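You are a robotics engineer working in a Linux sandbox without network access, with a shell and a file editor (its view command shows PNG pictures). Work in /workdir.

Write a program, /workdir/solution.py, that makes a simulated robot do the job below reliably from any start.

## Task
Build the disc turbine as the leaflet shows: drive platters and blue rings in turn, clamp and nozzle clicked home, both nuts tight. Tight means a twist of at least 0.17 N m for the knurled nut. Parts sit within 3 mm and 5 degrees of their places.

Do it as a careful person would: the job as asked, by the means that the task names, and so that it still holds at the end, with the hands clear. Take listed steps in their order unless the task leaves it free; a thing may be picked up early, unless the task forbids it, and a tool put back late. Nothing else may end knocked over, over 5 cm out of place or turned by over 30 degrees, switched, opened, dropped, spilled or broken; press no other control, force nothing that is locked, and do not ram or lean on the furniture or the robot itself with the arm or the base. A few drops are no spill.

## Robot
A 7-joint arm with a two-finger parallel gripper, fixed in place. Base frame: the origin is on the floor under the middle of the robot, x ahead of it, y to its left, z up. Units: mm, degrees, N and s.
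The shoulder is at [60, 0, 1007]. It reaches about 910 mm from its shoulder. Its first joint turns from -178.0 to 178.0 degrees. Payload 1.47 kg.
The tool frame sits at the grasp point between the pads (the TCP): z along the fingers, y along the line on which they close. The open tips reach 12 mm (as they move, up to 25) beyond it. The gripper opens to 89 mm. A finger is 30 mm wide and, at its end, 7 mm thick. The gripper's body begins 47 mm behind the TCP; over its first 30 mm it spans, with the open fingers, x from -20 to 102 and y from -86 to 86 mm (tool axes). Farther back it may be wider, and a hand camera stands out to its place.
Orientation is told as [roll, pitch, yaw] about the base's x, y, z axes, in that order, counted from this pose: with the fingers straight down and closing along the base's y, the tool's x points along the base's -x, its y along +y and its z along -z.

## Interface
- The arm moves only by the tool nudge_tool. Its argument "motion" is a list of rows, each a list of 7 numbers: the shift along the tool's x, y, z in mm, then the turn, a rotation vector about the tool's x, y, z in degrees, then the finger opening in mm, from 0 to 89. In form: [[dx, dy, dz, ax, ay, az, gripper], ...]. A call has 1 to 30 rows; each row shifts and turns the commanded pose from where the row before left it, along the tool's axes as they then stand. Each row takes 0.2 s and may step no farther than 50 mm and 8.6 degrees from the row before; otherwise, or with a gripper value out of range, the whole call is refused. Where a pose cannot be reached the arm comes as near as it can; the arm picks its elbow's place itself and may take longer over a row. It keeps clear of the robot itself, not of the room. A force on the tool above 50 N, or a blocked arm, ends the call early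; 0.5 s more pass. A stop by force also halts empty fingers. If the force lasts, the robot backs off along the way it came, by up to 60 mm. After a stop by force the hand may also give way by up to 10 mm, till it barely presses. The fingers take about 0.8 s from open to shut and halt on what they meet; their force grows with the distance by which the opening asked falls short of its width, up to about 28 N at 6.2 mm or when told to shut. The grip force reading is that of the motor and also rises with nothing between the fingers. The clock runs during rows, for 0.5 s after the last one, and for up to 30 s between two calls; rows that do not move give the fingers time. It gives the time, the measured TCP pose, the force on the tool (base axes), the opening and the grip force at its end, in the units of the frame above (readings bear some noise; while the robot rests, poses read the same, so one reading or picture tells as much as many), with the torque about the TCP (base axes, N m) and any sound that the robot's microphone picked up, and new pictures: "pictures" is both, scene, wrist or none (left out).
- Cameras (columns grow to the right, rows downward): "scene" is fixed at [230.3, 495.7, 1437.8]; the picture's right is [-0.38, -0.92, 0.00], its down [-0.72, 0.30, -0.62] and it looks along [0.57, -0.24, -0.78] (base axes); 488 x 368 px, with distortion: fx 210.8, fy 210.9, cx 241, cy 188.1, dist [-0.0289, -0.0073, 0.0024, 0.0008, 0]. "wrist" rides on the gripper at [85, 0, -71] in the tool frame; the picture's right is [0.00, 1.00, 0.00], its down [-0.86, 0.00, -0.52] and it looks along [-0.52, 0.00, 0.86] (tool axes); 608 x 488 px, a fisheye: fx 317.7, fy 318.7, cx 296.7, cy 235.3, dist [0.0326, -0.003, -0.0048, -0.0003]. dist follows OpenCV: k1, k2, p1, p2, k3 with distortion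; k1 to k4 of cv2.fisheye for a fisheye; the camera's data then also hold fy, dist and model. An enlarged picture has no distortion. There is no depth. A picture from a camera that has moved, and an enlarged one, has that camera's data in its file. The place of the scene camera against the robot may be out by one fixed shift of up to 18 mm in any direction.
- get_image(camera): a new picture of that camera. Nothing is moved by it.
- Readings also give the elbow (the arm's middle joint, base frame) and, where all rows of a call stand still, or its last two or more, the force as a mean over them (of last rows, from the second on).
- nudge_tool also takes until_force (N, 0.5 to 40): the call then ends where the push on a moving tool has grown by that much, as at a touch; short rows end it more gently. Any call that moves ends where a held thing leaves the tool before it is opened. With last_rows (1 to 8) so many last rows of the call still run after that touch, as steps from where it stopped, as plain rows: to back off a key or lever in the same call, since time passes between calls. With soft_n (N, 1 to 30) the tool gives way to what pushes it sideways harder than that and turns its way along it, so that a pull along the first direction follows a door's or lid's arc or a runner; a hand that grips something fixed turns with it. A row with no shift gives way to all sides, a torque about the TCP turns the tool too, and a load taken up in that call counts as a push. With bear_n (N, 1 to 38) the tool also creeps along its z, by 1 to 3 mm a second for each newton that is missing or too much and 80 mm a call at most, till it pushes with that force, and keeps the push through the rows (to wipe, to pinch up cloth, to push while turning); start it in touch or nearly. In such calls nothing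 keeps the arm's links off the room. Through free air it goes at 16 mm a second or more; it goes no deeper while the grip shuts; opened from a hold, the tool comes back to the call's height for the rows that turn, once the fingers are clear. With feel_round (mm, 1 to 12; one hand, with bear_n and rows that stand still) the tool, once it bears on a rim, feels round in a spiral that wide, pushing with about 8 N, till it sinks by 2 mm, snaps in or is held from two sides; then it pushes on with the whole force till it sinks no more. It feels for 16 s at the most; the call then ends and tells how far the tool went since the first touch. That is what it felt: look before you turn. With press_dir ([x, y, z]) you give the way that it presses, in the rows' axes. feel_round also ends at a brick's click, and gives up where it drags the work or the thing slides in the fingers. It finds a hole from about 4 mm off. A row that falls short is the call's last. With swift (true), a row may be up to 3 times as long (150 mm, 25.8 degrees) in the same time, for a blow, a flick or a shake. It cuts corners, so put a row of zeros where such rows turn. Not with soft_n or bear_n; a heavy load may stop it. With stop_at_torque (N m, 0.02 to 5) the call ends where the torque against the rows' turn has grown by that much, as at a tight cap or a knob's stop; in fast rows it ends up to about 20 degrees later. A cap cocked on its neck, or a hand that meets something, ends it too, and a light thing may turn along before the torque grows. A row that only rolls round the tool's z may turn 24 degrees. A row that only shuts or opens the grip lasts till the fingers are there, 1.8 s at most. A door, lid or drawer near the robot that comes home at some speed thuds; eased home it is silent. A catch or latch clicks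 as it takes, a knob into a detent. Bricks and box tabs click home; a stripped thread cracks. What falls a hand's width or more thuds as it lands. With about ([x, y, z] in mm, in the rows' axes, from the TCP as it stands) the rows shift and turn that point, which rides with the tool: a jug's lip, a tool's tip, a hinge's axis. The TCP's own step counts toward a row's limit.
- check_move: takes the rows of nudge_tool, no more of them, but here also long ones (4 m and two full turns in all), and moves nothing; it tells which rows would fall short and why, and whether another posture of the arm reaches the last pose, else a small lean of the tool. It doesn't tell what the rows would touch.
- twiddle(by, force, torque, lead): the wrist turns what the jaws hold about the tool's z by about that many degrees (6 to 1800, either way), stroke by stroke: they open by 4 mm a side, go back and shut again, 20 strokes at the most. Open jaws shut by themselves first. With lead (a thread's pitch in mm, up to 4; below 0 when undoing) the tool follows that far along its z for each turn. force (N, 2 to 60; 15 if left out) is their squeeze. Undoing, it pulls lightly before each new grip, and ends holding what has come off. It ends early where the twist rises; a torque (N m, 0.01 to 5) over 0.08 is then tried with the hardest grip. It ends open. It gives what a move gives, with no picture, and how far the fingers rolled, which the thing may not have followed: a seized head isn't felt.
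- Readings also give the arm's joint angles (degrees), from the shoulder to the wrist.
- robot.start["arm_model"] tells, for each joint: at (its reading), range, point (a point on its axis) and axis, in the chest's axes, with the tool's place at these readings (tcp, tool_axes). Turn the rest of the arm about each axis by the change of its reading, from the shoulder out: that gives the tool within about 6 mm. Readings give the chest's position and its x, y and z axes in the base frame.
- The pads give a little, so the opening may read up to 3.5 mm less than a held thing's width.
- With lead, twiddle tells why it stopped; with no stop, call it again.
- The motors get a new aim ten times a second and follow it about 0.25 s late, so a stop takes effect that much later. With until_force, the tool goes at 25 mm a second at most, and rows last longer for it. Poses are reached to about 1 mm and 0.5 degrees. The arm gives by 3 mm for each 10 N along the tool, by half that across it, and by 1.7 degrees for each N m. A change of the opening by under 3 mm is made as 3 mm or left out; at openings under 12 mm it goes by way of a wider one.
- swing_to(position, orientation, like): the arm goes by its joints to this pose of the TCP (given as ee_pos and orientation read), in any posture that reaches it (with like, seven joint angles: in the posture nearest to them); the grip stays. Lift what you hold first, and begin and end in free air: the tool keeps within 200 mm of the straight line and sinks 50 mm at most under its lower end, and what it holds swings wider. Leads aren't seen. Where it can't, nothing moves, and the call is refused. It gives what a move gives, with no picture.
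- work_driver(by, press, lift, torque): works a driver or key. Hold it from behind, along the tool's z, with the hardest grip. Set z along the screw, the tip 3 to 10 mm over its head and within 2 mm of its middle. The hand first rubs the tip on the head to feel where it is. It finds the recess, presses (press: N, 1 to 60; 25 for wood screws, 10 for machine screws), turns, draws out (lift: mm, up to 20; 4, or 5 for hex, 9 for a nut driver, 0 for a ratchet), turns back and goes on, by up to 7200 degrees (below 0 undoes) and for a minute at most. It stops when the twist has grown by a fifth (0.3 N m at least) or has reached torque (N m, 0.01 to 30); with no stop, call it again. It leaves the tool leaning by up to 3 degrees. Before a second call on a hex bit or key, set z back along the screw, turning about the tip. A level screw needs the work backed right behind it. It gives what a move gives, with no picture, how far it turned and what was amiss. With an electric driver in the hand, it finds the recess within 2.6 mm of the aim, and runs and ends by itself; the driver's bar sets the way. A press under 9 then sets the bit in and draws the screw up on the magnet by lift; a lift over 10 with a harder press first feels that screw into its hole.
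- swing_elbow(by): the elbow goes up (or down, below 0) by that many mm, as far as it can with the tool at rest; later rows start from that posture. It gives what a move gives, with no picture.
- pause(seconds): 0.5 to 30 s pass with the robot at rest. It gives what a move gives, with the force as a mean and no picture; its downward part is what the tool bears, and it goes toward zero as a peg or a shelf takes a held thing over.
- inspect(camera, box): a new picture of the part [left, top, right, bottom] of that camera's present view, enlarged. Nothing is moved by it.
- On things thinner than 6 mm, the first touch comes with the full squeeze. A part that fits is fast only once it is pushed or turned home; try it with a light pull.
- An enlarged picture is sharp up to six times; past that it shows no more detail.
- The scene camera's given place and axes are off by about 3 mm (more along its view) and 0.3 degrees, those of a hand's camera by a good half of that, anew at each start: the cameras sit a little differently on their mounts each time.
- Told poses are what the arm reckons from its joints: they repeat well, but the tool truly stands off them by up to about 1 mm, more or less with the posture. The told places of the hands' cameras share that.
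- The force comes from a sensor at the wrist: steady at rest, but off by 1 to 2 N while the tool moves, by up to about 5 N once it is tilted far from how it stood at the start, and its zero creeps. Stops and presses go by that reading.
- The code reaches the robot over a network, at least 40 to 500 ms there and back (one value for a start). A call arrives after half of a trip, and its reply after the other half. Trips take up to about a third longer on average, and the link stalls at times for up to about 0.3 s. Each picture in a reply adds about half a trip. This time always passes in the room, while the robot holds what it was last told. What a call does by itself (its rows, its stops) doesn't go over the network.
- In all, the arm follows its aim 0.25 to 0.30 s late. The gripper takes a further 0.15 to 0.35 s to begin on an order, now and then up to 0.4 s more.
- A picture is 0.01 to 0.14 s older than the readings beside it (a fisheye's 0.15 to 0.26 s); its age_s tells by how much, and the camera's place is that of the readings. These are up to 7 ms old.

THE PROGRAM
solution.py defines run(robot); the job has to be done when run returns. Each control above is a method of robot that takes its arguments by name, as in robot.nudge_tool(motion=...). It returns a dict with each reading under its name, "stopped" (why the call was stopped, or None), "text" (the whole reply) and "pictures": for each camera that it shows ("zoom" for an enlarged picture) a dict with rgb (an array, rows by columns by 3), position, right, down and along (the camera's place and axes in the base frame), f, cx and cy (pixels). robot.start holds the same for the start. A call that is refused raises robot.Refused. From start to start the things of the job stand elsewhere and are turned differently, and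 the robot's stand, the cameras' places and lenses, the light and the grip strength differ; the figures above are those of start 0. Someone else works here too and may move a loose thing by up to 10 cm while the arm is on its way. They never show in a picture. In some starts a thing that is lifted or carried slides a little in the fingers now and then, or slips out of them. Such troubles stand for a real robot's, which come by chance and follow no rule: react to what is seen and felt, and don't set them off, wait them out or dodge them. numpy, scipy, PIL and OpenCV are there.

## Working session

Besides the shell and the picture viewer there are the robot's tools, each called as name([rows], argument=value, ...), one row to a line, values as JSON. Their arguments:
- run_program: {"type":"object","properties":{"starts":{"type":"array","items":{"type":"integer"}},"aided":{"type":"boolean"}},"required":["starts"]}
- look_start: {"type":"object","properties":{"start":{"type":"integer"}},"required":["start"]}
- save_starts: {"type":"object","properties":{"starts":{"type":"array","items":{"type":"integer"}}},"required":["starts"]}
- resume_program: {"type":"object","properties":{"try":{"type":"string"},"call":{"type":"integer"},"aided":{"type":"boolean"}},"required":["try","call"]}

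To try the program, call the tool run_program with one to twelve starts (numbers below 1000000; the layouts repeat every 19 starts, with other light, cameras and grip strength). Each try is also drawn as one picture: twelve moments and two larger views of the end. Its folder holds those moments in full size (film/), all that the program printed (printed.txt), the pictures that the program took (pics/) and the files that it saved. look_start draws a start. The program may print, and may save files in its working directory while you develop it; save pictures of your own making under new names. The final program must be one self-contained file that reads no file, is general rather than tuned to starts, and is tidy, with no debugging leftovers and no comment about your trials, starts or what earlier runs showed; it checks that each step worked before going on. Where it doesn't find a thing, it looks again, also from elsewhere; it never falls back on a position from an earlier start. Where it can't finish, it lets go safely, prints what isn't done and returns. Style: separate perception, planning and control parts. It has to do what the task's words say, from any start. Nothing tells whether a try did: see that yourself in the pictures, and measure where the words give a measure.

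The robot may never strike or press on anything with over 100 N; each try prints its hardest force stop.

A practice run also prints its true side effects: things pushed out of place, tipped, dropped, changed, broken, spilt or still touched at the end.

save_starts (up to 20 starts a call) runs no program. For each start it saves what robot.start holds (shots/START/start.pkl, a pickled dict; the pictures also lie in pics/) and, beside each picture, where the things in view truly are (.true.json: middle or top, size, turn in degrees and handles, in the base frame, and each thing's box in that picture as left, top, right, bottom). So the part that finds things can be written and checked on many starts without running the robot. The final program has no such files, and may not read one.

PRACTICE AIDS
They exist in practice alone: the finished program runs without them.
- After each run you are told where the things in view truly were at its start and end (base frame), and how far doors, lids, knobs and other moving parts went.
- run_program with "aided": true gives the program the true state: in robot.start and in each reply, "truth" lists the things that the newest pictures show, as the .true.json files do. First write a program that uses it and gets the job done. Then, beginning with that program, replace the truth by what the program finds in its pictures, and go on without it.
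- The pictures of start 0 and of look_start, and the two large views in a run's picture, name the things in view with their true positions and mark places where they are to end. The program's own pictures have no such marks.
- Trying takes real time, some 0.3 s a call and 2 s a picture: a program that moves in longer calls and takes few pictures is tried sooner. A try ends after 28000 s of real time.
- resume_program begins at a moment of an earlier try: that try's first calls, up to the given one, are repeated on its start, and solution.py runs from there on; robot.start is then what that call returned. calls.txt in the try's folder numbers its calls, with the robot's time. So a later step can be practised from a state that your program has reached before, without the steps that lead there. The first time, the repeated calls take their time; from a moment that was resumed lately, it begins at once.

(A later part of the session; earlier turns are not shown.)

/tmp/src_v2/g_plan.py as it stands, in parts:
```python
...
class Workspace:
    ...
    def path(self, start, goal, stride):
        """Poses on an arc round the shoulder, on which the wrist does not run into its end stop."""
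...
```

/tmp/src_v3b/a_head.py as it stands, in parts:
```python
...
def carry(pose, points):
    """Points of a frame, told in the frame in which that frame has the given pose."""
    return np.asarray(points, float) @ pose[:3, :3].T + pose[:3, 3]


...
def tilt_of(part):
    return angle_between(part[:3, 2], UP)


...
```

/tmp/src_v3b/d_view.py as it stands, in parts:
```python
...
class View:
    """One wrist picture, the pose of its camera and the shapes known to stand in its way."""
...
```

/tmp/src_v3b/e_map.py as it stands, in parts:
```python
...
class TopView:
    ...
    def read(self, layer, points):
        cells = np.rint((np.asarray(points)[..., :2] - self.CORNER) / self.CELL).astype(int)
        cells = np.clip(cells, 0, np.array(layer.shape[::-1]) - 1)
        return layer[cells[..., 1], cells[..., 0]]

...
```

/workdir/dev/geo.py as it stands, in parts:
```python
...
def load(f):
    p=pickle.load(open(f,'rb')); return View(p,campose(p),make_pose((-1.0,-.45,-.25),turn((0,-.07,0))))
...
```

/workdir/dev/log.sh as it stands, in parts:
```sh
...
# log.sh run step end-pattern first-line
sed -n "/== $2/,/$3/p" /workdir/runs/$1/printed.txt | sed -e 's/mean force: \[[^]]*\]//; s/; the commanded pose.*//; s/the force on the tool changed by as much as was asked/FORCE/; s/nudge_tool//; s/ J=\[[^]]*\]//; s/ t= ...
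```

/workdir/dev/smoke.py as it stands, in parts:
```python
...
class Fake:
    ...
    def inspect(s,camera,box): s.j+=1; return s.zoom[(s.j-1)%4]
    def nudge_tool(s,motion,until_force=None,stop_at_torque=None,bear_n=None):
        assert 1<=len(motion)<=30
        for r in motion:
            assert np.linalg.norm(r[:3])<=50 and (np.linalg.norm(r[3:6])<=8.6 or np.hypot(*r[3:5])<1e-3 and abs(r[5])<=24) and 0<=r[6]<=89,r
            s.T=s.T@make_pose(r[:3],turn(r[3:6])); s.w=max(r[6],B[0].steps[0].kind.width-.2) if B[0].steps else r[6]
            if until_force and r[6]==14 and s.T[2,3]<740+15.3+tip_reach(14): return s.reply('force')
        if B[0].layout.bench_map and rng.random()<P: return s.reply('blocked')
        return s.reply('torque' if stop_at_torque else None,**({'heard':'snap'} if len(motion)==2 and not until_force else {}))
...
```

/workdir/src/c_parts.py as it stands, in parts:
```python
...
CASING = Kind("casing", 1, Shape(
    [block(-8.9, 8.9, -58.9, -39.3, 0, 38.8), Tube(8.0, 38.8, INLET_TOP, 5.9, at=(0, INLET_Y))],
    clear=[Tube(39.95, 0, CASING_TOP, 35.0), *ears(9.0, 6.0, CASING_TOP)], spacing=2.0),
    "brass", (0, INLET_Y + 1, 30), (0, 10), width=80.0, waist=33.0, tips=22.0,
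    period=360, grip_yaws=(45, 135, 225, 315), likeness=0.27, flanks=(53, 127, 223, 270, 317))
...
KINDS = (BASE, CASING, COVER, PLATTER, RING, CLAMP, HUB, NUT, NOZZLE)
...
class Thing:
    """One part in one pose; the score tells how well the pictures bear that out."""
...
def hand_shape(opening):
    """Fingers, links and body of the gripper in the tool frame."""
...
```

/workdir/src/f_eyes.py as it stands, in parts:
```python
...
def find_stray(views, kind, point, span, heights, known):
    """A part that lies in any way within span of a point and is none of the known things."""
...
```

View /tmp/a.png

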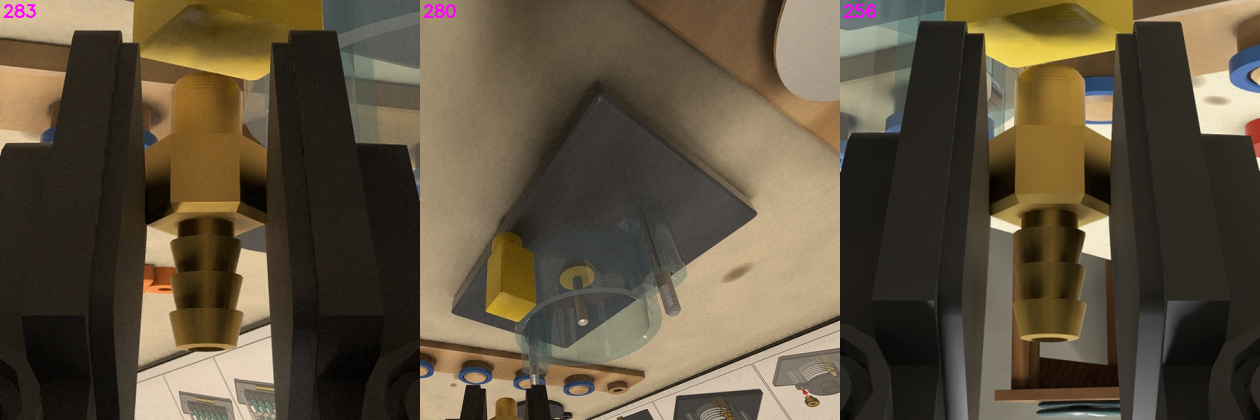

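```bash
cd /workdir; sed -n 58,152p runs/020_start55/printed.txt | sed -e 's/mean force: \[[^]]*\]//; s/; the commanded pose.*//; s/the force on the tool changed by as much as was asked/FORCE/; s/nudge_tool//; s/ J=\[[^]]*\]//; s/ t=[0-9.]*//; s/ r[0-9]* / /' -e "s/'motion': //; s/'until_force'/uf/; s/, /,/g; s/ g=[0-9.]*//; s/  */ /g" | grep -v 'inspect$\|get_image$' | cut -c1-170
```

```text
#46 pause {'seconds': 2} p=[662.4,-85.6,879.6] o=[0.0,57.3,95.6] F=[1.5,0.5,-1.3] T=[-0.2,0.12,-0.21] w=89.0 
 truth turbine casing [659,-106,780,90] y-174.0
== casing
#48 {19} p=[672.1,-97.4,900.4] o=[0.0,0.1,55.8] F=[-0.2,-0.3,0.0] T=[0.04,-0.01,0.0] w=89.0 
#50 {30} p=[672.3,-96.9,900.4] o=[0.1,-0.2,-76.8] F=[0.0,-0.4,-0.1] T=[0.05,0.0,0.0] w=89.0 
#51 {3} p=[672.3,-97.0,900.5] o=[0.1,-0.2,-74.1] F=[-0.3,0.3,-0.2] T=[-0.05,-0.04,0.01] w=89.0 
 stray casing near [664. -96. 791.] score 0.26 mid [ 665.95 -106.28 786.05] tilt 90 268s
#53 {17} p=[305.0,-424.0,951.0] o=[0.0,9.8,-150.0] F=[-0.4,-0.5,0.1] T=[0.06,-0.06,0.01] w=89.0 
#55 {8} p=[435.6,-314.4,950.1] o=[-0.1,10.1,-130.0] F=[-0.5,-0.5,0.0] T=[0.06,-0.07,0.01] w=89.0 
#57 {8} p=[520.8,-167.5,950.0] o=[-0.2,9.9,-110.2] F=[-0.6,-0.5,-0.1] T=[0.06,-0.08,-0.01] w=89.0 
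#59 {8} p=[550.4,0.1,949.8] o=[-0.3,9.9,-90.3] F=[-0.4,-0.3,-0.5] T=[0.05,-0.05,-0.01] w=89.0 
#61 {8} p=[520.9,167.7,949.6] o=[-0.1,10.0,-70.2] F=[-0.4,-0.4,-0.2] T=[0.05,-0.05,-0.01] w=89.0 
#63 {8} p=[435.6,315.5,950.2] o=[-0.2,9.9,-50.2] F=[0.1,-0.6,-0.1] T=[0.09,0.0,-0.01] w=89.0 
#65 {8} p=[304.5,424.6,949.6] o=[0.0,9.9,-30.1] F=[0.1,-0.3,-0.3] T=[0.04,0.03,-0.01] w=89.0 
#67 {8} p=[145.1,481.9,949.5] o=[0.2,10.2,-9.9] F=[0.4,-0.2,-0.2] T=[0.02,0.07,0.0] w=89.0 
#69 {8} p=[-25.6,482.6,949.6] o=[-0.1,9.7,9.8] F=[0.2,-0.3,-0.1] T=[0.04,0.03,-0.01] w=89.0 
#71 {19} p=[504.8,207.1,979.5] o=[0.1,0.1,-65.1] F=[0.1,0.0,-0.4] T=[-0.02,0.03,0.0] w=89.0 
#72 swing_to {'position': [504.41,206.48,980.0],'orientation': [0.0,0.0,-65.16],'like': [24.88,0.0,0.0,110.0,0.0,70.0,-89.95]} p=[504.2,206.6,980.4] o=[0.2,0.0,-65.0] F=[
#73 {13} p=[628.4,-110.5,899.9] o=[-0.2,-0.3,-75.9] F=[0.2,-0.3,-0.4] T=[0.05,0.03,0.01] w=89.0 
#75 {30} p=[628.2,-110.4,899.9] o=[0.1,0.3,56.3] F=[-0.2,-0.4,-0.1] T=[0.05,-0.03,0.0] w=89.0 
#76 {3} p=[628.3,-110.4,900.0] o=[0.1,0.3,53.9] F=[0.1,-0.3,-0.2] T=[0.04,0.01,0.0] w=89.0 
 stray casing near [ 628. -110. 745.] score 0.35 mid [ 665.43 -106.72 786.42] tilt 90 272s
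#78 {11} p=[669.4,-153.1,879.4] o=[0.1,0.0,105.7] F=[0.1,-0.2,-0.5] T=[0.03,0.02,0.0] w=0.0 
#79 {17,uf: 4.0} p=[669.9,-153.2,815.3] o=[0.1,0.0,105.7] F=[0.2,-0.6,-0.6] T=[0.1,0.02,0.0] w=0.0 
 lower [-0.5 -0.2 -0.8]
#80 {24,uf: 6.0} p=[663.3,-88.0,844.0] o=[0.1,0.0,105.7] F=[0.0,-0.4,-0.2] T=[0.06,0.01,0.0] w=0.0 
#81 {9} p=[663.0,-87.8,877.4] o=[0.1,0.0,105.7] F=[0.2,-0.4,-0.4] T=[0.07,0.03,0.0] w=0.0 
#82 {10} p=[658.5,-44.4,898.6] o=[0.3,-0.3,60.5] F=[0.1,-0.6,-0.2] T=[0.08,0.02,0.01] w=89.0 
 truth turbine casing [651,-44,762,180] y144.0
#84 {30} p=[658.3,-43.7,897.9] o=[-0.1,-0.1,-71.8] F=[0.6,-1.0,0.2] T=[0.15,0.09,0.01] w=89.0 
#85 {3} p=[658.3,-43.9,898.2] o=[-0.1,-0.1,-69.4] F=[0.3,-0.2,-0.2] T=[0.03,0.05,0.01] w=89.0 
 stray casing near [659. -45. 786.] score 0.44 mid [656.46 -37.3 761.47] tilt 180 282s
 grasps 304 cost 190.5 lean 20 side 168 0.4s
#87 {20} p=[658.9,-36.7,878.5] o=[0.0,-20.1,-170.9] F=[0.8,0.0,-0.4] T=[0.01,0.13,0.0] w=89.0 
 fit casing score 0.44 at [656.43 -37.35 784.4 ] yaw 143.8 tilt 179.9 change [ 0. -0.03 0.38 0.09 -0.07 0.01]
#89 {16,uf: 6.0} p=[658.6,-36.7,818.1] o=[0.0,-20.1,-171.4] F=[0.5,-0.2,-0.4] T=[0.04,0.08,-0.02] w=89.0 
 lower [-0.1 0.3 57.7]
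 fit casing score 0.44 at [656.61 -37.25 784.52] yaw 143.9 tilt 179.9 change [ 0.19 0.07 0.12 -0.08 -0.03 0.11]
#91 {16,uf: 6.0} p=[659.5,-36.4,759.4] o=[0.0,-20.1,-171.4] F=[0.9,-0.2,-0.3] T=[0.03,0.15,-0.01] w=89.0 
 lower [ 0.7 0.5 -1.1]
#92 {1} p=[658.6,-36.5,760.1] o=[0.0,-20.0,-171.2] F=[0.4,-0.4,0.2] T=[0.12,0.16,0.0] w=80.0 
#93 {11} p=[658.9,-36.6,879.4] o=[0.0,-20.0,-171.2] F=[0.8,0.1,-1.6] T=[-0.01,0.12,0.01] w=80.0 
 truth turbine casing [650,-45,882,180] y144.0
 fit casing score 0.46 at [656.4 -37.49 903.45] yaw 144.0 tilt 179.8 change [-0.36 0.56 0.53 -0.09 0.02 -0.02]
#95 {30} p=[641.2,-4.5,879.3] o=[-0.3,59.8,74.4] F=[2.3,0.4,-2.9] T=[-0.26,0.24,-0.26] w=80.0 
#96 {1} p=[641.1,-4.5,879.2] o=[-0.3,59.7,74.4] F=[2.1,0.2,-2.7] T=[-0.22,0.21,-0.25] w=80.0 
 truth turbine casing [636,1,870,100] y-5.0
 fit casing score 0.41 at [647.38 19.03 879.6 ] yaw -5.3 tilt 100.2 change [-1.28 -0.4 0.48 0.19 -0.02 0.08]
#98 {5} p=[641.2,-4.4,878.9] o=[0.0,60.2,74.7] F=[2.3,0.4,-2.7] T=[-0.22,0.24,-0.28] w=80.0 
#99 {30,uf: 3.5} p=[641.6,-4.3,795.0] o=[0.0,60.2,74.7] F=[2.3,0.4,-2.8] T=[-0.24,0.23,-0.27] w=80.0 
#100 {10,uf: 3.5} p=[641.7,-4.5,792.5] o=[0.2,60.2,74.8] F=[2.1,0.3,-1.0] T=[-0.19,0.26,-0.24] w=80.0 stopped in row 7: FORCE
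 lower [ 0.4 -0.1 -0.6]
#101 {1} p=[641.6,-4.6,792.4] o=[0.2,60.2,74.8] F=[2.2,0.3,-1.5] T=[-0.2,0.23,-0.27] w=89.0 
#102 {8} p=[641.8,-4.2,879.3] o=[0.2,60.2,74.8] F=[2.0,0.3,-1.8] T=[-0.24,0.22,-0.24] w=89.0 
#103 {16} p=[639.5,-12.0,899.9] o=[-0.2,-0.1,63.6] F=[0.1,0.2,-0.2] T=[-0.03,0.02,0.01] w=89.0 
 truth turbine casing [638,3,780,90] y-10.0
#105 {30} p=[639.6,-12.8,899.8] o=[0.3,-0.1,-68.9] F=[-0.2,-0.1,-0.2] T=[0.03,-0.03,0.0] w=89.0 
#106 {3} p=[639.6,-12.5,900.0] o=[0.3,-0.1,-66.5] F=[0.1,-0.1,-0.2] T=[0.03,0.02,0.01] w=89.0 
 stray casing near [639. -12. 787.] score 0.27 mid [645.67 1.12 786.18] tilt 90 273s
#108 {6} p=[653.5,47.7,879.8] o=[0.0,0.1,-55.6] F=[0.0,0.1,-0.2] T=[-0.01,0.01,0.0] w=0.0 
#109 {18,uf: 4.0} p=[654.0,46.8,815.1] o=[0.0,0.1,-55.6] F=[-0.1,-0.2,-0.1] T=[0.04,-0.01,0.01] w=0.0 
 lower [ 0.3 -0.2 -0.5]
#110 {24,uf: 6.0} p=[642.4,-16.3,844.4] o=[0.0,0.1,-55.6] F=[0.1,0.1,-0.3] T=[-0.01,0.03,0.0] w=0.0 
#111 {9} p=[642.3,-16.3,878.2] o=[0.0,0.1,-55.6] F=[0.4,0.2,-0.5] T=[-0.03,0.06,0.0] w=0.0 
#112 {6} p=[635.8,-59.7,899.1] o=[0.1,0.1,-70.8] F=[0.3,0.1,0.0] T=[0.0,0.05,0.0] w=89.0 
 truth turbine casing [626,-87,762,180] y30.0
#114 {30} p=[636.7,-60.0,899.4] o=[0.0,0.0,61.7] F=[0.1,0.0,-0.2] T=[0.0,0.04,0.01] w=89.0 
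#115 {3} p=[636.5,-59.9,898.3] o=[0.0,0.0,59.0] F=[0.0,0.0,-0.2] T=[0.01,0.01,0.01] w=89.0 
 stray casing near [635. -60. 786.] score 0.39 mid [631. -95.63 761.76] tilt 0 175s
 grasps 4 cost 0.9 lean 0 side 96 0.0s
#117 {29} p=[630.4,-95.3,878.9] o=[0.1,0.0,-105.1] F=[-0.1,0.1,-0.2] T=[-0.02,-0.01,0.0] w=89.0 
```

```bash
cd /workdir; cat src/e_fit.py src/i_scout.py; cat dev/tstray.py
```

```text
# How far a fit may shift along x, y, z and turn about them.
ON_BENCH = (5, 5, 1, 0.02, 0.02, 10)
UPRIGHT = (5, 5, 5, 0.02, 0.02, 10)
NEARBY = (5, 5, 0.5, 1, 1, 10)
ANYHOW = (9, 9, 9, 20, 20, 20)


class Matcher:
    """Lays the edges of one shape onto the edges in some views."""

    def __init__(self, views, shape, blockers=(), pivot=None, axes=np.eye(3)):
        """Poses are changed by shifts along the axes and by turns about them at the part's pivot."""
        self.views, self.shape, self.blockers, self.axes = list(views), shape, list(blockers), axes
        self.pivot = np.array((0, 0, shape.height / 2) if pivot is None else pivot, float)

    def reduced(self, pose, pixels_per_mm):
        views = [view.reduced(carry(pose, self.pivot), pixels_per_mm) for view in self.views]
        return Matcher(views, self.shape, self.blockers, self.pivot, self.axes)

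    def changed(self, pose, change):
        pivot, rotation = carry(pose, self.pivot), turn(self.axes @ change[3:])
        return make_pose(pivot + self.axes @ change[:3] + rotation @ (pose[:3, 3] - pivot), rotation @ pose[:3, :3])

    def change_between(self, start, end):
        return np.r_[(carry(end, self.pivot) - carry(start, self.pivot)) @ self.axes,
                     turn_vector(end[:3, :3] @ start[:3, :3].T) @ self.axes]

    def support(self, pose):
        """From 0 to 1 for each visible edge point of the shape: how well the views bear it out."""
        found = []
        for view in self.views:
            _, pixels, normals = view.edges_of(self.shape, pose, self.blockers)
            if len(pixels):
                play = max(0.8, 0.25 * view.pixels_per_mm(carry(pose, self.pivot)))
                offset, weight = view.nearest_edges(pixels, normals, 2.5 * play)
                found.extend(weight * np.exp(-0.5 * (offset / play) ** 2))
        return np.array(found)

    def score(self, pose):
        """From 0 to 1: the share of the shape's visible edges that the views bear out."""
        support = self.support(pose)
        return float(support.sum() / max(len(support), 0.15 * len(self.shape.points) * len(self.views)))

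    def evidence(self, pose):
        """How many edge points fit beyond chance; unlike the score, it compares poses that show unlike much."""
        return float(np.sum(self.support(pose) - 0.1))

    def scan(self, pose, changes, keep=1):
        """The best of many small changes of a pose, as pairs of merit and pose."""
        pivot = carry(pose, self.pivot)
        rotations, shifts = turn(changes[:, 3:] @ self.axes.T), changes[:, :3] @ self.axes.T
        total, count = np.zeros(len(changes)), 10
        for view in self.views:
            points, _, normals = view.edges_of(self.shape, pose, self.blockers)
            if len(points):
                every = 1 + len(points) // 250
                moved = np.einsum("cij,pj->pci", rotations, points[::every] - pivot) + pivot + shifts
                total += view.edge_strength(view.project(moved), normals[::every]).sum(0)
                count += len(moved)
        best = []
        for _ in range(keep):
            index = total.argmax()
            best.append((total[index] / count, self.changed(pose, changes[index])))
            total[np.linalg.norm((changes - changes[index]) * (1, 1, 1, 0.2, 0.2, 0.2), axis=1) < 2.1] = -1
        return best

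    def equations(self, view, pose, reach):
        """Edge points, the directions in which they should move, by how many mm, and weights."""
        points, pixels, normals = view.edges_of(self.shape, pose, self.blockers)
        if not len(points):
            return points, points, np.zeros(0), np.zeros(0)
        scale = view.pixels_per_mm(carry(pose, self.pivot))
        reach = max(1.5, reach * scale)
        offset, weight = view.nearest_edges(pixels, normals, reach)
        pull = np.stack([((view.project(points + 0.01 * axis) - pixels) * normals).sum(1) for axis in np.eye(3)], 1)
        noise = np.hypot(1.0 / scale, 0.25)
        return points, pull * 100 / scale, offset / scale, weight / (1 + (3 * offset / reach) ** 2) / noise ** 2

    def leverage(self, points, pull, pose):
        moment = np.cross(points - carry(pose, self.pivot), pull)
        return np.c_[pull @ self.axes, np.radians(moment @ self.axes)]

    def refine(self, pose, slack, reaches=(1.5, 1.0, 0.7, 0.5, 0.35), expected=None):
        """Least-squares fit; slack tells how far each of the six values may stray from the expected pose."""
        expected = pose if expected is None else expected
        stiffness = np.diag(1.0 / np.square(slack))
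        for reach in reaches:
            left, right = stiffness.copy(), stiffness @ self.change_between(pose, expected)
            for view in self.views:
                points, pull, offset, weight = self.equations(view, pose, reach)
                rows = self.leverage(points, pull, pose)
                left += rows.T @ (rows * weight[:, None])
                right += rows.T @ (offset * weight)
            pose = self.changed(pose, np.linalg.solve(left, right))
        return pose

    def best_of(self, poses, slack, **options):
        """Refines each pose and gives the best with its score."""
        fits = [self.refine(pose, slack, **options) for pose in poses]
        return max(((pose, self.score(pose)) for pose in fits), key=lambda fit: fit[1])

    def best_fit(self, guesses, changes, slack, keep=1, tries=3, resolution=1.3, **options):
        """Scans round each guess, refines the most promising poses and gives the best with its score."""
        coarse = self.reduced(guesses[0], resolution)
        leads = [lead for guess in guesses for lead in coarse.scan(guess, changes, keep)]
        leads.sort(key=lambda lead: -lead[0])
        return self.best_of([pose for _, pose in leads[:tries]], slack, **options)

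    def free_fits(self, attitudes, regions, cell):
        """Likely poses, the best first, and their scores, from each attitude on each place of some small regions."""
        def posed(place, axes):
            return make_pose(place - axes @ self.pivot, axes)

        coarse, finer = (self.reduced(make_pose(regions[0].mean(0)), fineness / cell) for fineness in (1, 2))
        maps, leads = [view.edge_maps(self.blockers) for view in coarse.views], []
        for places in regions:
            middle, pixels = places.mean(0), [np.rint(view.project(places)).astype(int) for view in coarse.views]
            for axes in attitudes:
                merit = np.prod([view.response(edges, self.shape, posed(middle, axes), middle, at)
                                 for view, edges, at in zip(coarse.views, maps, pixels)], 0)
                leads.append((merit.max(), posed(places[merit.argmax()], axes)))
        leads.sort(key=lambda lead: -lead[0])
        poses = [finer.refine(pose, ANYHOW, cell * np.array([2.5, 2, 1.5, 1, 1])) for _, pose in leads[:60]]
        poses = [self.refine(self.refine(pose, ANYHOW), ANYHOW) for pose in sorted(poses, key=finer.evidence)[-14:]]
        return [(pose, self.score(pose)) for pose in sorted(poses, key=self.evidence, reverse=True)]


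def calibrate_camera(views, sightings, bench):
    """The error of the camera's mount and the base itself, from sightings of the base from several sides."""
    told = [view.camera for view in views]
    matcher = Matcher([view.corrected(np.eye(4)) for view in views], BASE.shape)
    rows = np.vstack([np.c_[np.eye(3)[:, :2], -camera[:3, :3]] for camera in told])
    seen = np.concatenate([base.pose[:3, 3] - UP * bench for base in sightings])
    x, y, *shift = np.linalg.lstsq(rows, seen, rcond=None)[0]
    base_pose, error = upright(x, y, bench, yaw_of(sightings[0].pose)), np.r_[shift, 0, 0, 0]
    stiffness = np.diag(1.0 / np.square([20, 20, 0.001, 0.003, 0.003, 10, 2, 2, 3, 0.08, 0.08, 0.08]))
    for reach in (1.5, 1.0, 0.7, 0.5, 0.5):
        left, right = stiffness.copy(), stiffness @ np.r_[np.zeros(6), -error]
        for view, camera in zip(matcher.views, told):
            view.camera = camera @ make_pose(error[:3], turn(error[3:]))
            points, pull, offset, weight = matcher.equations(view, base_pose, reach)
            axes = view.camera[:3, :3]
            rows = np.c_[matcher.leverage(points, pull, base_pose),
                         -pull @ axes, -np.radians(np.cross(points - view.eye, pull) @ axes)]
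            left += rows.T @ (rows * weight[:, None])
            right += rows.T @ (offset * weight)
        change = np.linalg.solve(left, right)
        base_pose, error = matcher.changed(base_pose, change[:6]), error + change[6:]
    return make_pose(error[:3], turn(error[3:])), Thing(BASE, base_pose, matcher.score(base_pose))


ARCS = ((490, 90), (530, 270), (380, 60), (420, 300))  # from which to look over the bench: radius and hand's side
FARTHEST = 840.0  # from the shoulder; the hand cannot take what lies beyond


class Scout:
    """Moves the camera about to learn what stands where."""

    def __init__(self, arm, eyes, planner):
        self.arm, self.eyes, self.planner = arm, eyes, planner
        self.space, self.layout = planner.space, planner.layout
        self.first_top = None

    def lookouts(self, radius, side):
        azimuths = sorted(range(-60, 101, 20), reverse=self.space.polar(self.arm.pose)[0] > 20)
        return [self.space.pose_at(azimuth, radius, TRAVEL_HEIGHT + 70, side, 10) for azimuth in azimuths]

    def sweep(self, radius, side):
        """Whole pictures from an arc over the bench."""
        self.arm.opening, views = WIDEST_OPENING, []
        for lookout in self.lookouts(radius, side):
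            with suppress(Setback):
                self.arm.travel(lookout)
            views.append(self.eyes.whole())
        return views

    def survey(self):
        """Finds the turbine's base, calibrates the camera on it, and finds the parts."""
        self.arm.swing_to(raised(self.lookouts(*ARCS[0])[0], 30))
        for arc in ARCS:
            views = self.sweep(*arc)
            for base in find_things(TopView(views), BASE, BENCH_HEIGHT)[:3]:
                with suppress(Setback):
                    self.calibrate(base)
                    return self.take_stock(TopView([view.corrected(self.eyes.mount_error) for view in views]))
                self.arm.rise()
        raise Defeat("the turbine's base was not found")

    def take_stock(self, top):
        """Enters the waiting parts and the free bench into the layout."""
        layout, self.first_top = self.layout, top
        for kind in KINDS[1:]:
            found = find_things(top, kind, layout.bench, layout.things())[:kind.count]
            layout.loose += [thing for thing in found if thing.score > LEAST_LEAD]
            if kind.rest and found and found[0].score > SURE_LEAD:
                layout.holders.append(holder_points([thing for thing in found if thing.score > SURE_LEAD]))
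        layout.homes = np.array([thing.pose[:3, 3] for thing in layout.things() if thing.score > SURE_LEAD])
        layout.bench_map = BenchMap(top, layout.bench, layout.things(), self.space.shoulder)

    def calibrate(self, base):
        """Measures the base from four sides and by touch; this also tells how the camera sits on its mount."""
        self.arm.unwind(base.pose, 0)
        (azimuth, radius), views, sightings = self.space.polar(base.pose), [], []
        self.arm.opening = WIDEST_OPENING
        for side in (45, 115, 245, 315):
            self.arm.travel(self.space.pose_at(azimuth, np.clip(radius - 20, 280, 625), TRAVEL_HEIGHT, side))
            views.append(self.eyes.enlarged(base.points))
            sightings.append(self.eyes.measure(base, [], 12.0, views[-1], depth=14.0))
            if not sightings[-1].seen:
                raise Setback("this is not the base")
        _, base = calibrate_camera(views, sightings, BENCH_HEIGHT)
        if not base.seen:
            raise Setback("the views of the base disagree")
        self.layout.bench = self.feel_bench(base.pose)
        self.eyes.mount_error, self.layout.base = calibrate_camera(views, sightings, self.layout.bench)

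    def feel_bench(self, base_pose):
        """The height of the bench, from a touch on the base's plate."""
        spot = min((self.space.polar(base_pose @ upright(0, y, 0)) for y in (-37, 37)), key=lambda polar: polar[1])
        self.arm.opening = 14.0
        height = PLATE_TOP + tip_reach(self.arm.opening)
        touch = self.space.pose_at(*spot, BENCH_HEIGHT + height, 300)
        self.arm.travel(over(touch))
        if not self.arm.probe((raised(touch, 12), 4.9), (raised(touch, -10), 1.0), force=3.0):
            raise Setback("the base was not felt")
        bench = self.arm.pose[2, 3] - height
        self.arm.rise()
        return bench

    def track_base(self, held):
        """Measures the base anew past a held part; tells whether it still stands about where it stood."""
        base = self.layout.base
        view, others = self.eyes.enlarged(base.points), [*self.layout.things()[1:], held]
        near, wide = (self.eyes.measure(base, others, span, view) for span in (0, 5))
        fresh = wide if wide.score > near.score + 0.15 else near
        if not fresh.seen:
            fresh = self.eyes.measure(self.eyes.measure_pushed(base), [held], 9.0)
        if fresh.seen:
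            self.layout.base = Thing(BASE, upright(*fresh.pose[:2, 3], self.layout.bench, yaw_of(fresh.pose)), 1.0)
        return flat_distance(base.pose, self.layout.base.pose) < 6

    def examine(self, kind, point, span):
        """Looks from two sides for a part that lies in any way near a point."""
        heights, reach = self.layout.bench + np.array([0, 85]), span + kind.shape.radius
        corners = grid_of((-reach, reach), (-reach, reach), heights)[:, :3] + point * LEVEL
        self.arm.opening, views = WIDEST_OPENING, []
        self.arm.unwind(make_pose(point))
        for tool in self.planner.viewpoints(point)[::1 if self.arm.side < 180 else -1]:
            with suppress(Setback):
                self.arm.travel(tool)
            views.append(self.eyes.enlarged(corners, 0))
        return find_stray(views, kind, point, span, heights, self.layout.things())

    def leads(self, kind, last_place):
        """Yields places where a part may be, the likeliest first, and how far off each may be."""
        if last_place is not None:
            yield last_place, 55.0 if kind.large else 35.0
        span, visited = 55.0 if kind is CASING else 22.0, []
        for arc in ARCS:
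            top = TopView(self.sweep(*arc), self.first_top.white)
            self.arm.unwind(self.layout.base.pose, 0)
            known = [thing for thing in self.layout.things() if thing.score > SURE_LEAD or thing.kind is kind]
            points = likely_places(top, self.first_top, kind, self.layout.bench, known)
            if last_place is not None:
                points.sort(key=lambda point: np.linalg.norm((point - last_place) * LEVEL) > 160)
            for place in map(make_pose, points):
                fresh = all(flat_distance(place, other) > span / 2 for other in visited)
                if fresh and self.space.polar(place)[1] < FARTHEST:
                    visited.append(place)
                    yield place[:3, 3], span

    def search(self, kind, last_place):
        """Finds a part that is not where it should be."""
        for point, span in self.leads(kind, last_place):
            thing = self.examine(kind, point, span)
            if thing.seen:
                return thing
        raise Defeat(f"the {kind.name} was not found")


exec(open('/workdir/dev/lib.py').read())
K={k.name:k for k in KINDS}; ims=[]
for a in sys.argv[1:]:
    d,_,ns=a.partition(':'); S=pickle.load(open(f'/workdir/runs/{d}/strays.pkl','rb'))
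    for n in (map(int,ns.split(',')) if ns else range(len(S))):
        s=S[n]; t0=time.time(); k=K[s['kind']]
        V=[View(cv2.imdecode(rgb,1),f,c,None,cam,[(hand_shape(89),tool)]) for rgb,f,c,cam,tool in s['views']]
        known=[Thing(K[a],b,c) for a,b,c in s['known']]
        r=find_stray(V,k,s['point'],s['span'],s['heights'],known)
        tr={(*t['centre'],t.get('tilt')) for t in s['truth'] if t['name'].endswith(k.name) and np.hypot(*(np.array(t['centre'][:2])-s['point'][:2]))<s['span']*1.5 and not any(q.kind is k and np.linalg.norm(carry(q.pose,(0,0,k.shape.height/2))-t['centre'])<2.5 for q in known)}
        print(d,n,k.name,s['point'].round(),f'{r.score:.2f}',carry(r.pose,(0,0,k.shape.height/2)).round(1),round(tilt_of(r.pose)),'truth',tr,f'{time.time()-t0:.0f}s',flush=True)
        ims+=[overlay(v,[(k.shape,r.pose)],2,bool(os.environ.get('CROP')),blockers_near(s['point'],known),f'{n} {k.name} {r.score:.2f}') for v in V]
sheet(ims,'/tmp/a.png',min(len(ims),int(os.environ.get('C',4))),int(os.environ.get('S',380)))
```

```bash
cd /workdir; cat src/b_solids.py src/d_view.py; cat dev/lib.py dev/draw.py; nproc
```

```text
# ======================================================================================
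# Shapes of the parts
# ======================================================================================

SKIN = 0.2  # solids are shrunk by this much so that they do not hide their own edges


def slab_span(start, step, low, high):
    step = np.where(np.abs(step) < 1e-9, 1e-9, step)
    a, b = (low - start) / step, (high - start) / step
    return np.minimum(a, b), np.maximum(a, b)


def line_samples(a, b, spacing):
    a, b = np.asarray(a, float), np.asarray(b, float)
    count = max(1, int(np.linalg.norm(b - a) / spacing))
    along = (np.arange(count)[:, None] + 0.5) / count
    return a + along * (b - a), np.tile(unit(b - a), (count, 1))


class Tube:
    """An upright cylinder, with a bore and a chamfered top edge if given; rise is the chamfer's height."""

    def __init__(self, radius, low, high, bore=0.0, at=(0.0, 0.0), chamfer=0.0, rise=None):
        self.radius, self.low, self.high, self.bore, self.at = radius, low, high, bore, np.array(at, float)
        self.shoulder, self.top_radius = high - (rise or chamfer), radius - chamfer

    def edges(self, spacing):
        """Yields the points of each edge, their tangents, and whether it is a chamfer's edge."""
        rims = [(self.radius, self.low, False), (self.radius, self.shoulder, self.shoulder < self.high)]
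        if self.shoulder < self.high:
            rims.append((self.top_radius, self.high, True))
        if self.bore:
            rims += [(self.bore, self.low, False), (self.bore, self.high, False)]
        for radius, z, bevel in rims:
            angle = np.linspace(0, 2 * np.pi, 4 * max(4, round(1.57 * round(radius) / spacing)), False)
            radial = np.c_[np.cos(angle), np.sin(angle), 0 * angle]
            yield radial * radius + (*self.at, z), np.cross(UP, radial), bevel

    def outline(self, eye, spacing):
        """Yields the lines along which the wall turns away from the eye."""
        to_eye = eye[:2] - self.at
        distance = np.linalg.norm(to_eye)
        profile = [(self.radius, self.low), (self.radius, self.shoulder), (self.top_radius, self.high)]
        for side in (-1, 1) if distance > self.radius * 1.1 else ():
            angle = np.arctan2(to_eye[1], to_eye[0]) + side * np.arccos(self.radius / distance)
            corners = [radius * heading(np.degrees(angle)) + (*self.at, z) for radius, z in profile]
            yield from (line_samples(a, b, spacing) for a, b in zip(corners, corners[1:]) if b[2] - a[2] > 3.5)

    def contains(self, points):
        radius = np.linalg.norm(points[:, :2] - self.at, axis=1)
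        return ((radius < self.radius) & (radius >= self.bore)
                & (points[:, 2] > self.low) & (points[:, 2] < self.high))

    def blocks(self, points, rays):
        """Which of the unit rays from the points run through this solid."""
        start, step = points[:, :2] - self.at, rays[:, :2]
        square = (step * step).sum(1) + 1e-12
        middle = -(start * step).sum(1) / square
        miss = ((start + middle[:, None] * step) ** 2).sum(1)

        def half_chord(radius):
            return np.sqrt(np.maximum(radius ** 2 - miss, 0) / square)

        hole = half_chord(self.bore + SKIN) if self.bore else 0.0
        hit = np.zeros(len(points), bool)
        for radius, high in {(self.radius, self.shoulder), (self.top_radius, self.high)}:
            enter, leave = slab_span(points[:, 2], rays[:, 2], self.low, high - SKIN)
            chord = half_chord(radius - SKIN)
            enter = np.maximum(np.maximum(enter, middle - chord), 0)
            leave = np.minimum(leave, middle + chord)
            hit |= (leave > enter) & ((enter < middle - hole) | (leave > middle + hole))
        return hit


class Prism:
    """An upright prism over a convex polygon whose corners run counter-clockwise."""

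    def __init__(self, corners, low, high, chamfer=0.0):
        self.corners, self.low, self.high, self.chamfer = np.array(corners, float), low, high, chamfer
        sides = unit(np.roll(self.corners, -1, 0) - self.corners)
        self.normals = np.c_[sides[:, 1], -sides[:, 0]]
        self.offsets = (self.normals * self.corners).sum(1)

    def edges(self, spacing):
        shoulder = self.high - self.chamfer
        rims = [(self.corners, self.low, False), (self.corners, shoulder, self.chamfer > 0)]
        if self.chamfer:
            mitre = self.normals + np.roll(self.normals, 1, 0)
            mitre /= (mitre * self.normals).sum(1, keepdims=True)
            rims.append((self.corners - self.chamfer * mitre, self.high, True))
        for corners, z, bevel in rims:
            for a, b in zip(corners, np.roll(corners, -1, 0)):
                yield *line_samples((*a, z), (*b, z), spacing), bevel
        for corner in self.corners:
            yield *line_samples((*corner, self.low), (*corner, shoulder), spacing), False

    def outline(self, eye, spacing):
        return ()

    def contains(self, points):
        return ((points[:, :2] @ self.normals.T < self.offsets).all(1)
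                & (points[:, 2] > self.low) & (points[:, 2] < self.high))

    def blocks(self, points, rays):
        enter, leave = slab_span(points[:, 2], rays[:, 2], self.low, self.high - self.chamfer / 2 - SKIN)
        side_in, side_out = slab_span(points[:, :2] @ self.normals.T, rays[:, :2] @ self.normals.T,
                                      -1e6, self.offsets - SKIN)
        return np.minimum(leave, side_out.min(1)) > np.maximum(np.maximum(enter, side_in.max(1)), 0)


def block(x0, x1, y0, y1, low, high, chamfer=0.0):
    return Prism([(x0, y0), (x1, y0), (x1, y1), (x0, y1)], low, high, chamfer)


def hexagon(across_flats, low, high, chamfer):
    return Prism([heading(60 * k)[:2] * across_flats / np.sqrt(3) for k in range(6)], low, high, chamfer)


class Shape:
    """Solids in a part's own frame, whose origin is the middle of its underside."""

    def __init__(self, solids, clear=(), spacing=1.0):
        self.opaque, self.solids, self.spacing = list(solids), [*solids, *clear], spacing
        points, tangents = [], []
        for solid in self.solids:
            for rim, tangent, bevel in solid.edges(spacing):
                real = bevel | self.has_edge(rim, tangent)
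                points.append(rim[real])
                tangents.append(tangent[real])
        self.points, self.tangents = np.vstack(points), np.vstack(tangents)
        self.height = float(self.points[:, 2].max())
        self.radius = float(np.linalg.norm(self.points[:, :2], axis=1).max())

    def contains(self, points):
        return np.any([solid.contains(points) for solid in self.solids], 0)

    @cached_property
    def skin(self):
        """Points all over the shape, for keeping the hand clear of it."""
        low, high = self.points.min(0), self.points.max(0)
        grid = grid_of(*(np.arange(b - 0.5, a, -3.0) for a, b in zip(low, high)))[:, :3]
        return np.vstack([self.points[::3], grid[self.contains(grid)]])

    def has_edge(self, points, tangents):
        """False where an edge of one solid lies inside another one or flush with it."""
        side = unit(np.cross(tangents, (1e-3, 2e-3, 1.0)))
        other = np.cross(tangents, side)
        angles = np.radians(np.arange(7.5, 360, 15))
        filled = np.mean([self.contains(points + 0.3 * (np.cos(a) * side + np.sin(a) * other)) for a in angles], 0)
        return (np.abs(filled - 0.5) > 0.1) & (filled < 0.95)

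    def hides(self, points, eye):
        rays = unit(eye - points)
        return np.any([solid.blocks(points, rays) for solid in self.opaque], 0)

    def visible_edges(self, eye):
        lines = [(self.points, self.tangents)]
        for solid in self.solids:
            lines += solid.outline(eye, self.spacing)
        points, tangents = (np.vstack(column) for column in zip(*lines))
        seen = ~self.hides(points, eye)
        return points[seen], tangents[seen]


# ======================================================================================
# Perception
# ======================================================================================

DIRECTIONS = 12


def told_camera(picture):
    axes = np.column_stack([picture["right"], picture["down"], picture["along"]])
    return make_pose(picture["position"], Rotation.from_matrix(axes).as_matrix())


class View:
    """One wrist picture, the pose of its camera and the shapes known to stand in its way."""

    def __init__(self, rgb, focal, centre, fisheye, camera, blockers):
        self.rgb, self.focal, self.centre, self.fisheye = rgb, focal, centre, fisheye
        self.camera, self.blockers = camera, list(blockers)
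        tone = cv2.GaussianBlur(rgb.astype(np.float32), (0, 0), 0.8)
        self.slope_x = cv2.Sobel(tone, cv2.CV_32F, 1, 0, scale=0.125)
        self.slope_y = cv2.Sobel(tone, cv2.CV_32F, 0, 1, scale=0.125)
        self.grain = float(np.median(np.linalg.norm(self.slope_x[::2, ::2], axis=2))) + 0.3

    @classmethod
    def of(cls, picture, mount_error, blockers):
        return cls(np.asarray(picture["rgb"], np.uint8),
                   np.array([picture["f"], picture.get("fy", picture["f"])], float),
                   np.array([picture["cx"], picture["cy"]], float),
                   np.array(picture["dist"], float) if picture.get("model") == "fisheye" else None,
                   told_camera(picture) @ mount_error, blockers)

    def reduced(self, point, pixels_per_mm):
        """The same view with at most the given resolution at a point."""
        factor = pixels_per_mm / self.pixels_per_mm(point)
        if factor > 0.85:
            return self
        rgb = cv2.resize(self.rgb, None, fx=factor, fy=factor, interpolation=cv2.INTER_AREA)
        return View(rgb, self.focal * factor, (self.centre + 0.5) * factor - 0.5, self.fisheye,
                    self.camera, self.blockers)

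    def corrected(self, mount_error):
        return View(self.rgb, self.focal, self.centre, self.fisheye, self.camera @ mount_error, self.blockers)

    @property
    def eye(self):
        return self.camera[:3, 3]

    def bend(self, angle):
        """Distance from the picture's centre, in focal lengths, of a ray at this angle (radians)."""
        if self.fisheye is None:
            return np.tan(np.minimum(angle, 1.5))
        return angle * np.polyval([*self.fisheye[::-1], 1.0], np.minimum(angle, 1.3) ** 2)

    def project(self, points):
        local = carry(inverse(self.camera), points)
        off_axis = np.hypot(local[..., 0], local[..., 1]) + 1e-9
        spread = self.bend(np.arctan2(off_axis, local[..., 2])) / off_axis
        return self.centre + self.focal * local[..., :2] * spread[..., None]

    def rays(self, pixels):
        flat = (pixels - self.centre) / self.focal
        angles = np.linspace(0, 1.4, 300)
        angle = np.interp(np.linalg.norm(flat, axis=1), self.bend(angles), angles)
        return np.c_[unit(flat) * np.sin(angle)[:, None], np.cos(angle)] @ self.camera[:3, :3].T

    def shows(self, pixels, margin=4):
        rows, columns = self.rgb.shape[:2]
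        inside = ((pixels >= margin) & (pixels <= (columns - 1 - margin, rows - 1 - margin))).all(-1)
        if self.fisheye is not None:
            inside &= np.linalg.norm((pixels - self.centre) / self.focal, axis=-1) < 1.05
        return inside

    def unblocked(self, points, blockers=()):
        """Which points are hidden neither by the hand nor by the given shapes."""
        seen = np.ones(len(points), bool)
        for shape, pose in (*self.blockers, *blockers):
            back = inverse(pose)
            seen &= ~shape.hides(carry(back, points), carry(back, self.eye))
        return seen

    @cached_property
    def open_area(self):
        """1 for each pixel that looks past the hand, else 0."""
        rows, columns = self.rgb.shape[:2]
        grid = np.stack(np.meshgrid(np.arange(2, columns, 4), np.arange(2, rows, 4)), -1)
        pixels = grid.reshape(-1, 2)
        free = self.shows(pixels, 1) & self.unblocked(self.eye + 400 * self.rays(pixels))
        free = cv2.erode(free.reshape(grid.shape[:2]).astype(np.float32), np.ones((3, 3)))
        return cv2.resize(free, (columns, rows))

    def pixels_per_mm(self, point):
        step = self.project(point + np.vstack([np.zeros(3), self.camera[:3, 0]]))
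        return float(np.linalg.norm(step[1] - step[0]))

    def edges_of(self, shape, pose, blockers=()):
        """The edge points of a shape that this picture shows, their pixels and the edges' normals."""
        points, tangents = shape.visible_edges(carry(inverse(pose), self.eye))
        points, tangents = carry(pose, points), tangents @ pose[:3, :3].T
        pixels = self.project(points)
        run = self.project(points + 0.1 * tangents) - pixels
        keep = self.shows(pixels) & self.unblocked(points, blockers)
        keep &= np.linalg.norm(run, axis=1) > 0.025 * self.pixels_per_mm(pose[:3, 3])
        return points[keep], pixels[keep], unit(np.c_[-run[:, 1], run[:, 0]])[keep]

    def contrast(self, pixels, normals):
        """Colour change across and along edges, at a grid of pixels with one row for each normal."""
        grid = pixels.astype(np.float32)
        slope_x = cv2.remap(self.slope_x, grid, None, cv2.INTER_LINEAR)
        slope_y = cv2.remap(self.slope_y, grid, None, cv2.INTER_LINEAR)
        nx, ny = (normals[:, k, None, None].astype(np.float32) for k in (0, 1))
        across, along = slope_x * nx + slope_y * ny, slope_y * nx - slope_x * ny
        return (np.sqrt(np.einsum("ijk,ijk->ij", across, across)),
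                np.sqrt(np.einsum("ijk,ijk->ij", along, along)))

    def edge_strength(self, pixels, normals):
        """From 0 to 1: how plainly an edge with the given normal runs through each pixel."""
        across, along = self.contrast(pixels, normals)
        return across ** 2 / (across ** 2 + (3.0 * along) ** 2 + (2.5 * self.grain) ** 2)

    def edge_maps(self, known):
        """The strength of the edges that the known shapes do not explain, in one map for each direction."""
        sightings = [self.edges_of(shape, pose, known) for shape, pose in known]
        maps = []
        for nx, ny, _ in map(heading, np.arange(DIRECTIONS) * 180 / DIRECTIONS):
            across = np.linalg.norm(self.slope_x * nx + self.slope_y * ny, axis=2)
            along = np.linalg.norm(self.slope_y * nx - self.slope_x * ny, axis=2)
            strength = across ** 2 / (across ** 2 + (2.5 * along) ** 2 + (2.5 * self.grain) ** 2)
            explained = np.zeros(strength.shape, np.uint8)
            for _, pixels, normals in sightings:
                columns, rows = np.rint(pixels[np.abs(normals @ (nx, ny)) > 0.85]).astype(int).T
                explained[rows, columns] = 1
            maps.append(np.float32(strength * (1 - 0.75 * cv2.dilate(explained, np.ones((3, 3))))))
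        return maps

    def response(self, edge_maps, shape, pose, pivot, pixels):
        """How well the edges of a shape would fit if its pivot lay on each of the pixels."""
        points, tangents = shape.visible_edges(carry(inverse(pose), self.eye))
        ends = self.project(carry(pose, np.stack([points, points + 0.1 * tangents])[:, ::1 + len(points) // 140]))
        run = ends[1] - ends[0]
        directions = np.rint(np.arctan2(run[:, 0], -run[:, 1]) / np.pi * DIRECTIONS).astype(int) % DIRECTIONS
        corner, size = pixels.min(0), np.ptp(pixels, axis=0) + 1
        middles = np.rint(ends[0] - self.project(pivot)) + corner + (size - 1) / 2
        total = sum(cv2.getRectSubPix(edge_maps[direction], size.tolist(), middle.tolist())
                    for direction, middle in zip(directions, middles))
        return total[pixels[:, 1] - corner[1], pixels[:, 0] - corner[0]] / len(middles)

    def nearest_edges(self, pixels, normals, reach):
        """Distance along each normal to the likeliest edge within reach, and a weight for it."""
        steps = np.linspace(-reach, reach, 2 * int(np.ceil(reach / 0.5)) + 1)
        grid = pixels[:, None] + steps[None, :, None] * normals[:, None]
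        across = cv2.blur(self.contrast(grid, normals)[0], (3, 1))
        strength = self.edge_strength(grid, normals)[:, 1:-1]
        before, here, after = across[:, :-2], across[:, 1:-1], across[:, 2:]
        merit = ((here >= before) & (here > after)) * strength * np.sqrt(here)
        best = np.arange(len(pixels)), (merit * np.exp(-1.5 * (steps[1:-1] / reach) ** 2)).argmax(1)
        bend = np.minimum(before[best] - 2 * here[best] + after[best], -1e-9)
        fraction = np.clip(0.5 * (before[best] - after[best]) / bend, -0.5, 0.5)
        return steps[1:-1][best[1]] + fraction * (steps[1] - steps[0]), strength[best] * (merit[best] > 0)


import sys,pickle,glob,time,os
for f in sorted(glob.glob('/workdir/src/[a-y]_*.py')): exec(compile(open(f).read(),f,'exec'))
from PIL import Image
def rpy(p,o): return make_pose(p,Rotation.from_euler('xyz',o,degrees=True).as_matrix()@FINGERS_DOWN)
exec(open('/workdir/dev/draw.py').read())
np.set_printoptions(precision=2, suppress=True, linewidth=200)
def load_log(d):
    L=pickle.load(open(f'/workdir/runs/{d}/log.pkl','rb')); out=[]; last=None
    for n,k,r in L:
        if 'ee_pos' in r: last=r
        for c,p in r.get('pictures',{}).items():
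            if c!='scene':
                p['rgb']=cv2.imdecode(p['rgb'],1); p['tool']=(last['ee_pos'],last['orientation']); p['width']=last['width']; p['truth']=r.get('truth') or []
        out.append((n,k,r))
    return out
def view_of(p,err=np.eye(4)): return View.of(p,err,[(hand_shape(round(p.get('width',89))),rpy(*p['tool']))])
def surveys():
    for f in sorted(glob.glob('/workdir/runs/007*/survey.pkl')): yield f.split('/')[-2],pickle.load(open(f,'rb'))
    for f in sorted(glob.glob('/workdir/runs/*/log.pkl')):
        d=f.split('/')[-2]; c=f'/workdir/runs/{d}/survey.pkl'
        if d<'009': continue
        if not os.path.exists(c):
            L=load_log(d); P=[r['pictures']['wrist'] for n,k,r in L[:21] if n=='get_image']
            pickle.dump(P if len(P)==9 and L[1][0]=='swing_to' else None,open(c,'wb'))
        P=pickle.load(open(c,'rb'))
        if P: yield d,P
def overlay(v,items,scale=1,crop=False,blockers=(),text=''):
    im=cv2.resize(v.rgb,None,fx=scale,fy=scale,interpolation=cv2.INTER_CUBIC); al=[np.zeros((0,2))]
    for k,(sh,po) in enumerate(items):
        _,px,_=v.edges_of(sh,po,blockers); al.append(px)
        for u in px: cv2.circle(im,(int(((u[0]+.5)*scale-.5)*16),int(((u[1]+.5)*scale-.5)*16)),12,(0,255,0),-1,cv2.LINE_AA,4)
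    al=np.vstack(al)
    if crop and len(al):
        c=(al.min(0)+al.max(0))/2*scale; h=int((al.max(0)-al.min(0)).max()*.62*scale)+10
        im=cv2.getRectSubPix(im,(2*h,2*h),tuple(map(float,c)))
    if text:
        im=cv2.resize(im,(640,640),interpolation=cv2.INTER_AREA); cv2.putText(im,text,(4,22),0,.7,(255,0,255),2)
    return im
def sheet(ims,out,cols=4,size=490):
    from PIL import Image
    ims=[cv2.resize(i,(size,size),interpolation=cv2.INTER_AREA) for i in ims]
    while len(ims)%cols: ims.append(ims[0]*0)
    Image.fromarray(np.vstack([np.hstack(ims[i:i+cols]) for i in range(0,len(ims),cols)])).save(out)
2
```

```bash
cd /workdir; cat > dev/tcas0.py <<'E'
exec(open('/workdir/dev/lib.py').read())
K={k.name:k for k in KINDS}; part,parts=map(int,sys.argv[1].split('/')); n=0
os.makedirs('/tmp/cas',exist_ok=True)
for f in sorted(glob.glob('/workdir/runs/*/strays.pkl')):
    d=f.split('/')[-2]
    for i,s in enumerate(pickle.load(open(f,'rb'))):
        if s['kind']!='casing': continue
        tr=[(*t['centre'],t.get('tilt')) for t in s['truth'] if t['name'].endswith('casing')]
        if tr and np.hypot(*(np.array(tr[-1][:2])-s['point'][:2]))>70: continue
        if not tr and i>1: continue
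        n+=1
        if n%parts!=part or os.path.exists(f'/tmp/cas/{d}_{i}.pkl'): continue
        V=[View(cv2.imdecode(rgb,1),f,c,None,cam,[(hand_shape(89),tool)]) for rgb,f,c,cam,tool in s['views']]
        known=[Thing(K[a],b,c) for a,b,c in s['known']]; t=time.time()
        r=find_stray(V,CASING,s['point'],s['span'],s['heights'],known)
        print(d,i,s['point'].round(),f'{r.score:.2f}',carry(r.pose,(0,0,22.4)).round(1),round(tilt_of(r.pose)),tr[-1:],f'{time.time()-t:.0f}s',flush=True)
        pickle.dump((s,r.pose,r.score,tr),open(f'/tmp/cas/{d}_{i}.pkl','wb'))
E
export OMP_NUM_THREADS=1 OPENBLAS_NUM_THREADS=1; (timeout 570 python3 dev/tcas0.py 0/2 > /tmp/c0.txt 2>&1 &) ; timeout 570 python3 dev/tcas0.py 1/2 > /tmp/c1.txt 2>&1; cat /tmp/c0.txt /tmp/c1.txt | sort
```

```text
015_start43 0 [473. 244. 875.] 0.44 [482.1 226.4 779.4] 4 [(490.0, 231.0, 780.0, 3)] 89s
015_start43 1 [523. 254. 770.] 0.00 [523.1 254.4 792. ] 0 [(490.0, 231.0, 780.0, 3)] 70s
015_start43 10 [524. 254. 785.] 0.00 [524. 254. 807.] 0 [(490.0, 231.0, 780.0, 3)] 70s
015_start43 19 [526. 254. 770.] 0.00 [525.9 254.4 792. ] 0 [(490.0, 231.0, 780.0, 3)] 71s
015_start43 20 [550. 232. 745.] 0.00 [550. 232. 767.] 0 [(490.0, 231.0, 780.0, 3)] 73s
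015_start43 22 [506. 270. 785.] 0.00 [506. 270. 807.] 0 [(490.0, 231.0, 780.0, 3)] 72s
015_start43 28 [526. 254. 762.] 0.00 [526. 254. 784.] 0 [(490.0, 231.0, 780.0, 3)] 78s
015_start43 32 [550. 232. 745.] 0.00 [550. 232. 767.] 0 [(490.0, 231.0, 780.0, 3)] 76s
015_start43 33 [506. 270. 785.] 0.00 [506. 270. 807.] 0 [(490.0, 231.0, 780.0, 3)] 68s
015_start43 37 [524. 254. 785.] 0.00 [524. 254. 807.] 0 [(490.0, 231.0, 780.0, 3)] 68s
015_start43 42 [524. 256. 770.] 0.00 [524.5 255.7 792. ] 0 [(490.0, 231.0, 780.0, 3)] 70s
015_start43 43 [550. 232. 745.] 0.00 [550. 232. 767.] 0 [(490.0, 231.0, 780.0, 3)] 68s
015_start43 50 [524. 254. 785.] 0.00 [524. 254. 807.] 0 [(490.0, 231.0, 780.0, 3)] 71s
015_start43 6 [546. 238. 745.] 0.00 [546. 238. 767.] 0 [(490.0, 231.0, 780.0, 3)] 70s
015_start43 7 [506. 270. 785.] 0.00 [506. 270. 807.] 0 [(490.0, 231.0, 780.0, 3)] 69s
```

```bash
cd /workdir; sed -i "s/        if not tr and i>1: continue/        if (not tr or d=='015_start43') and i>0: continue/" dev/tcas0.py; ls /tmp/cas/015_start43_*.pkl | grep -v "_0.pkl" | xargs rm; export OMP_NUM_THREADS=1 OPENBLAS_NUM_THREADS=1; (python3 dev/tcas0.py 0/2 > /tmp/c0.txt 2>&1 &) ; python3 dev/tcas0.py 1/2 > /tmp/c1.txt 2>&1; sleep 60; cat /tmp/c0.txt /tmp/c1.txt | sort
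```

```text
Still running in the background as job /tmp/bash_jobs.1000/fc74c7c57f16 (pid 15478).
```

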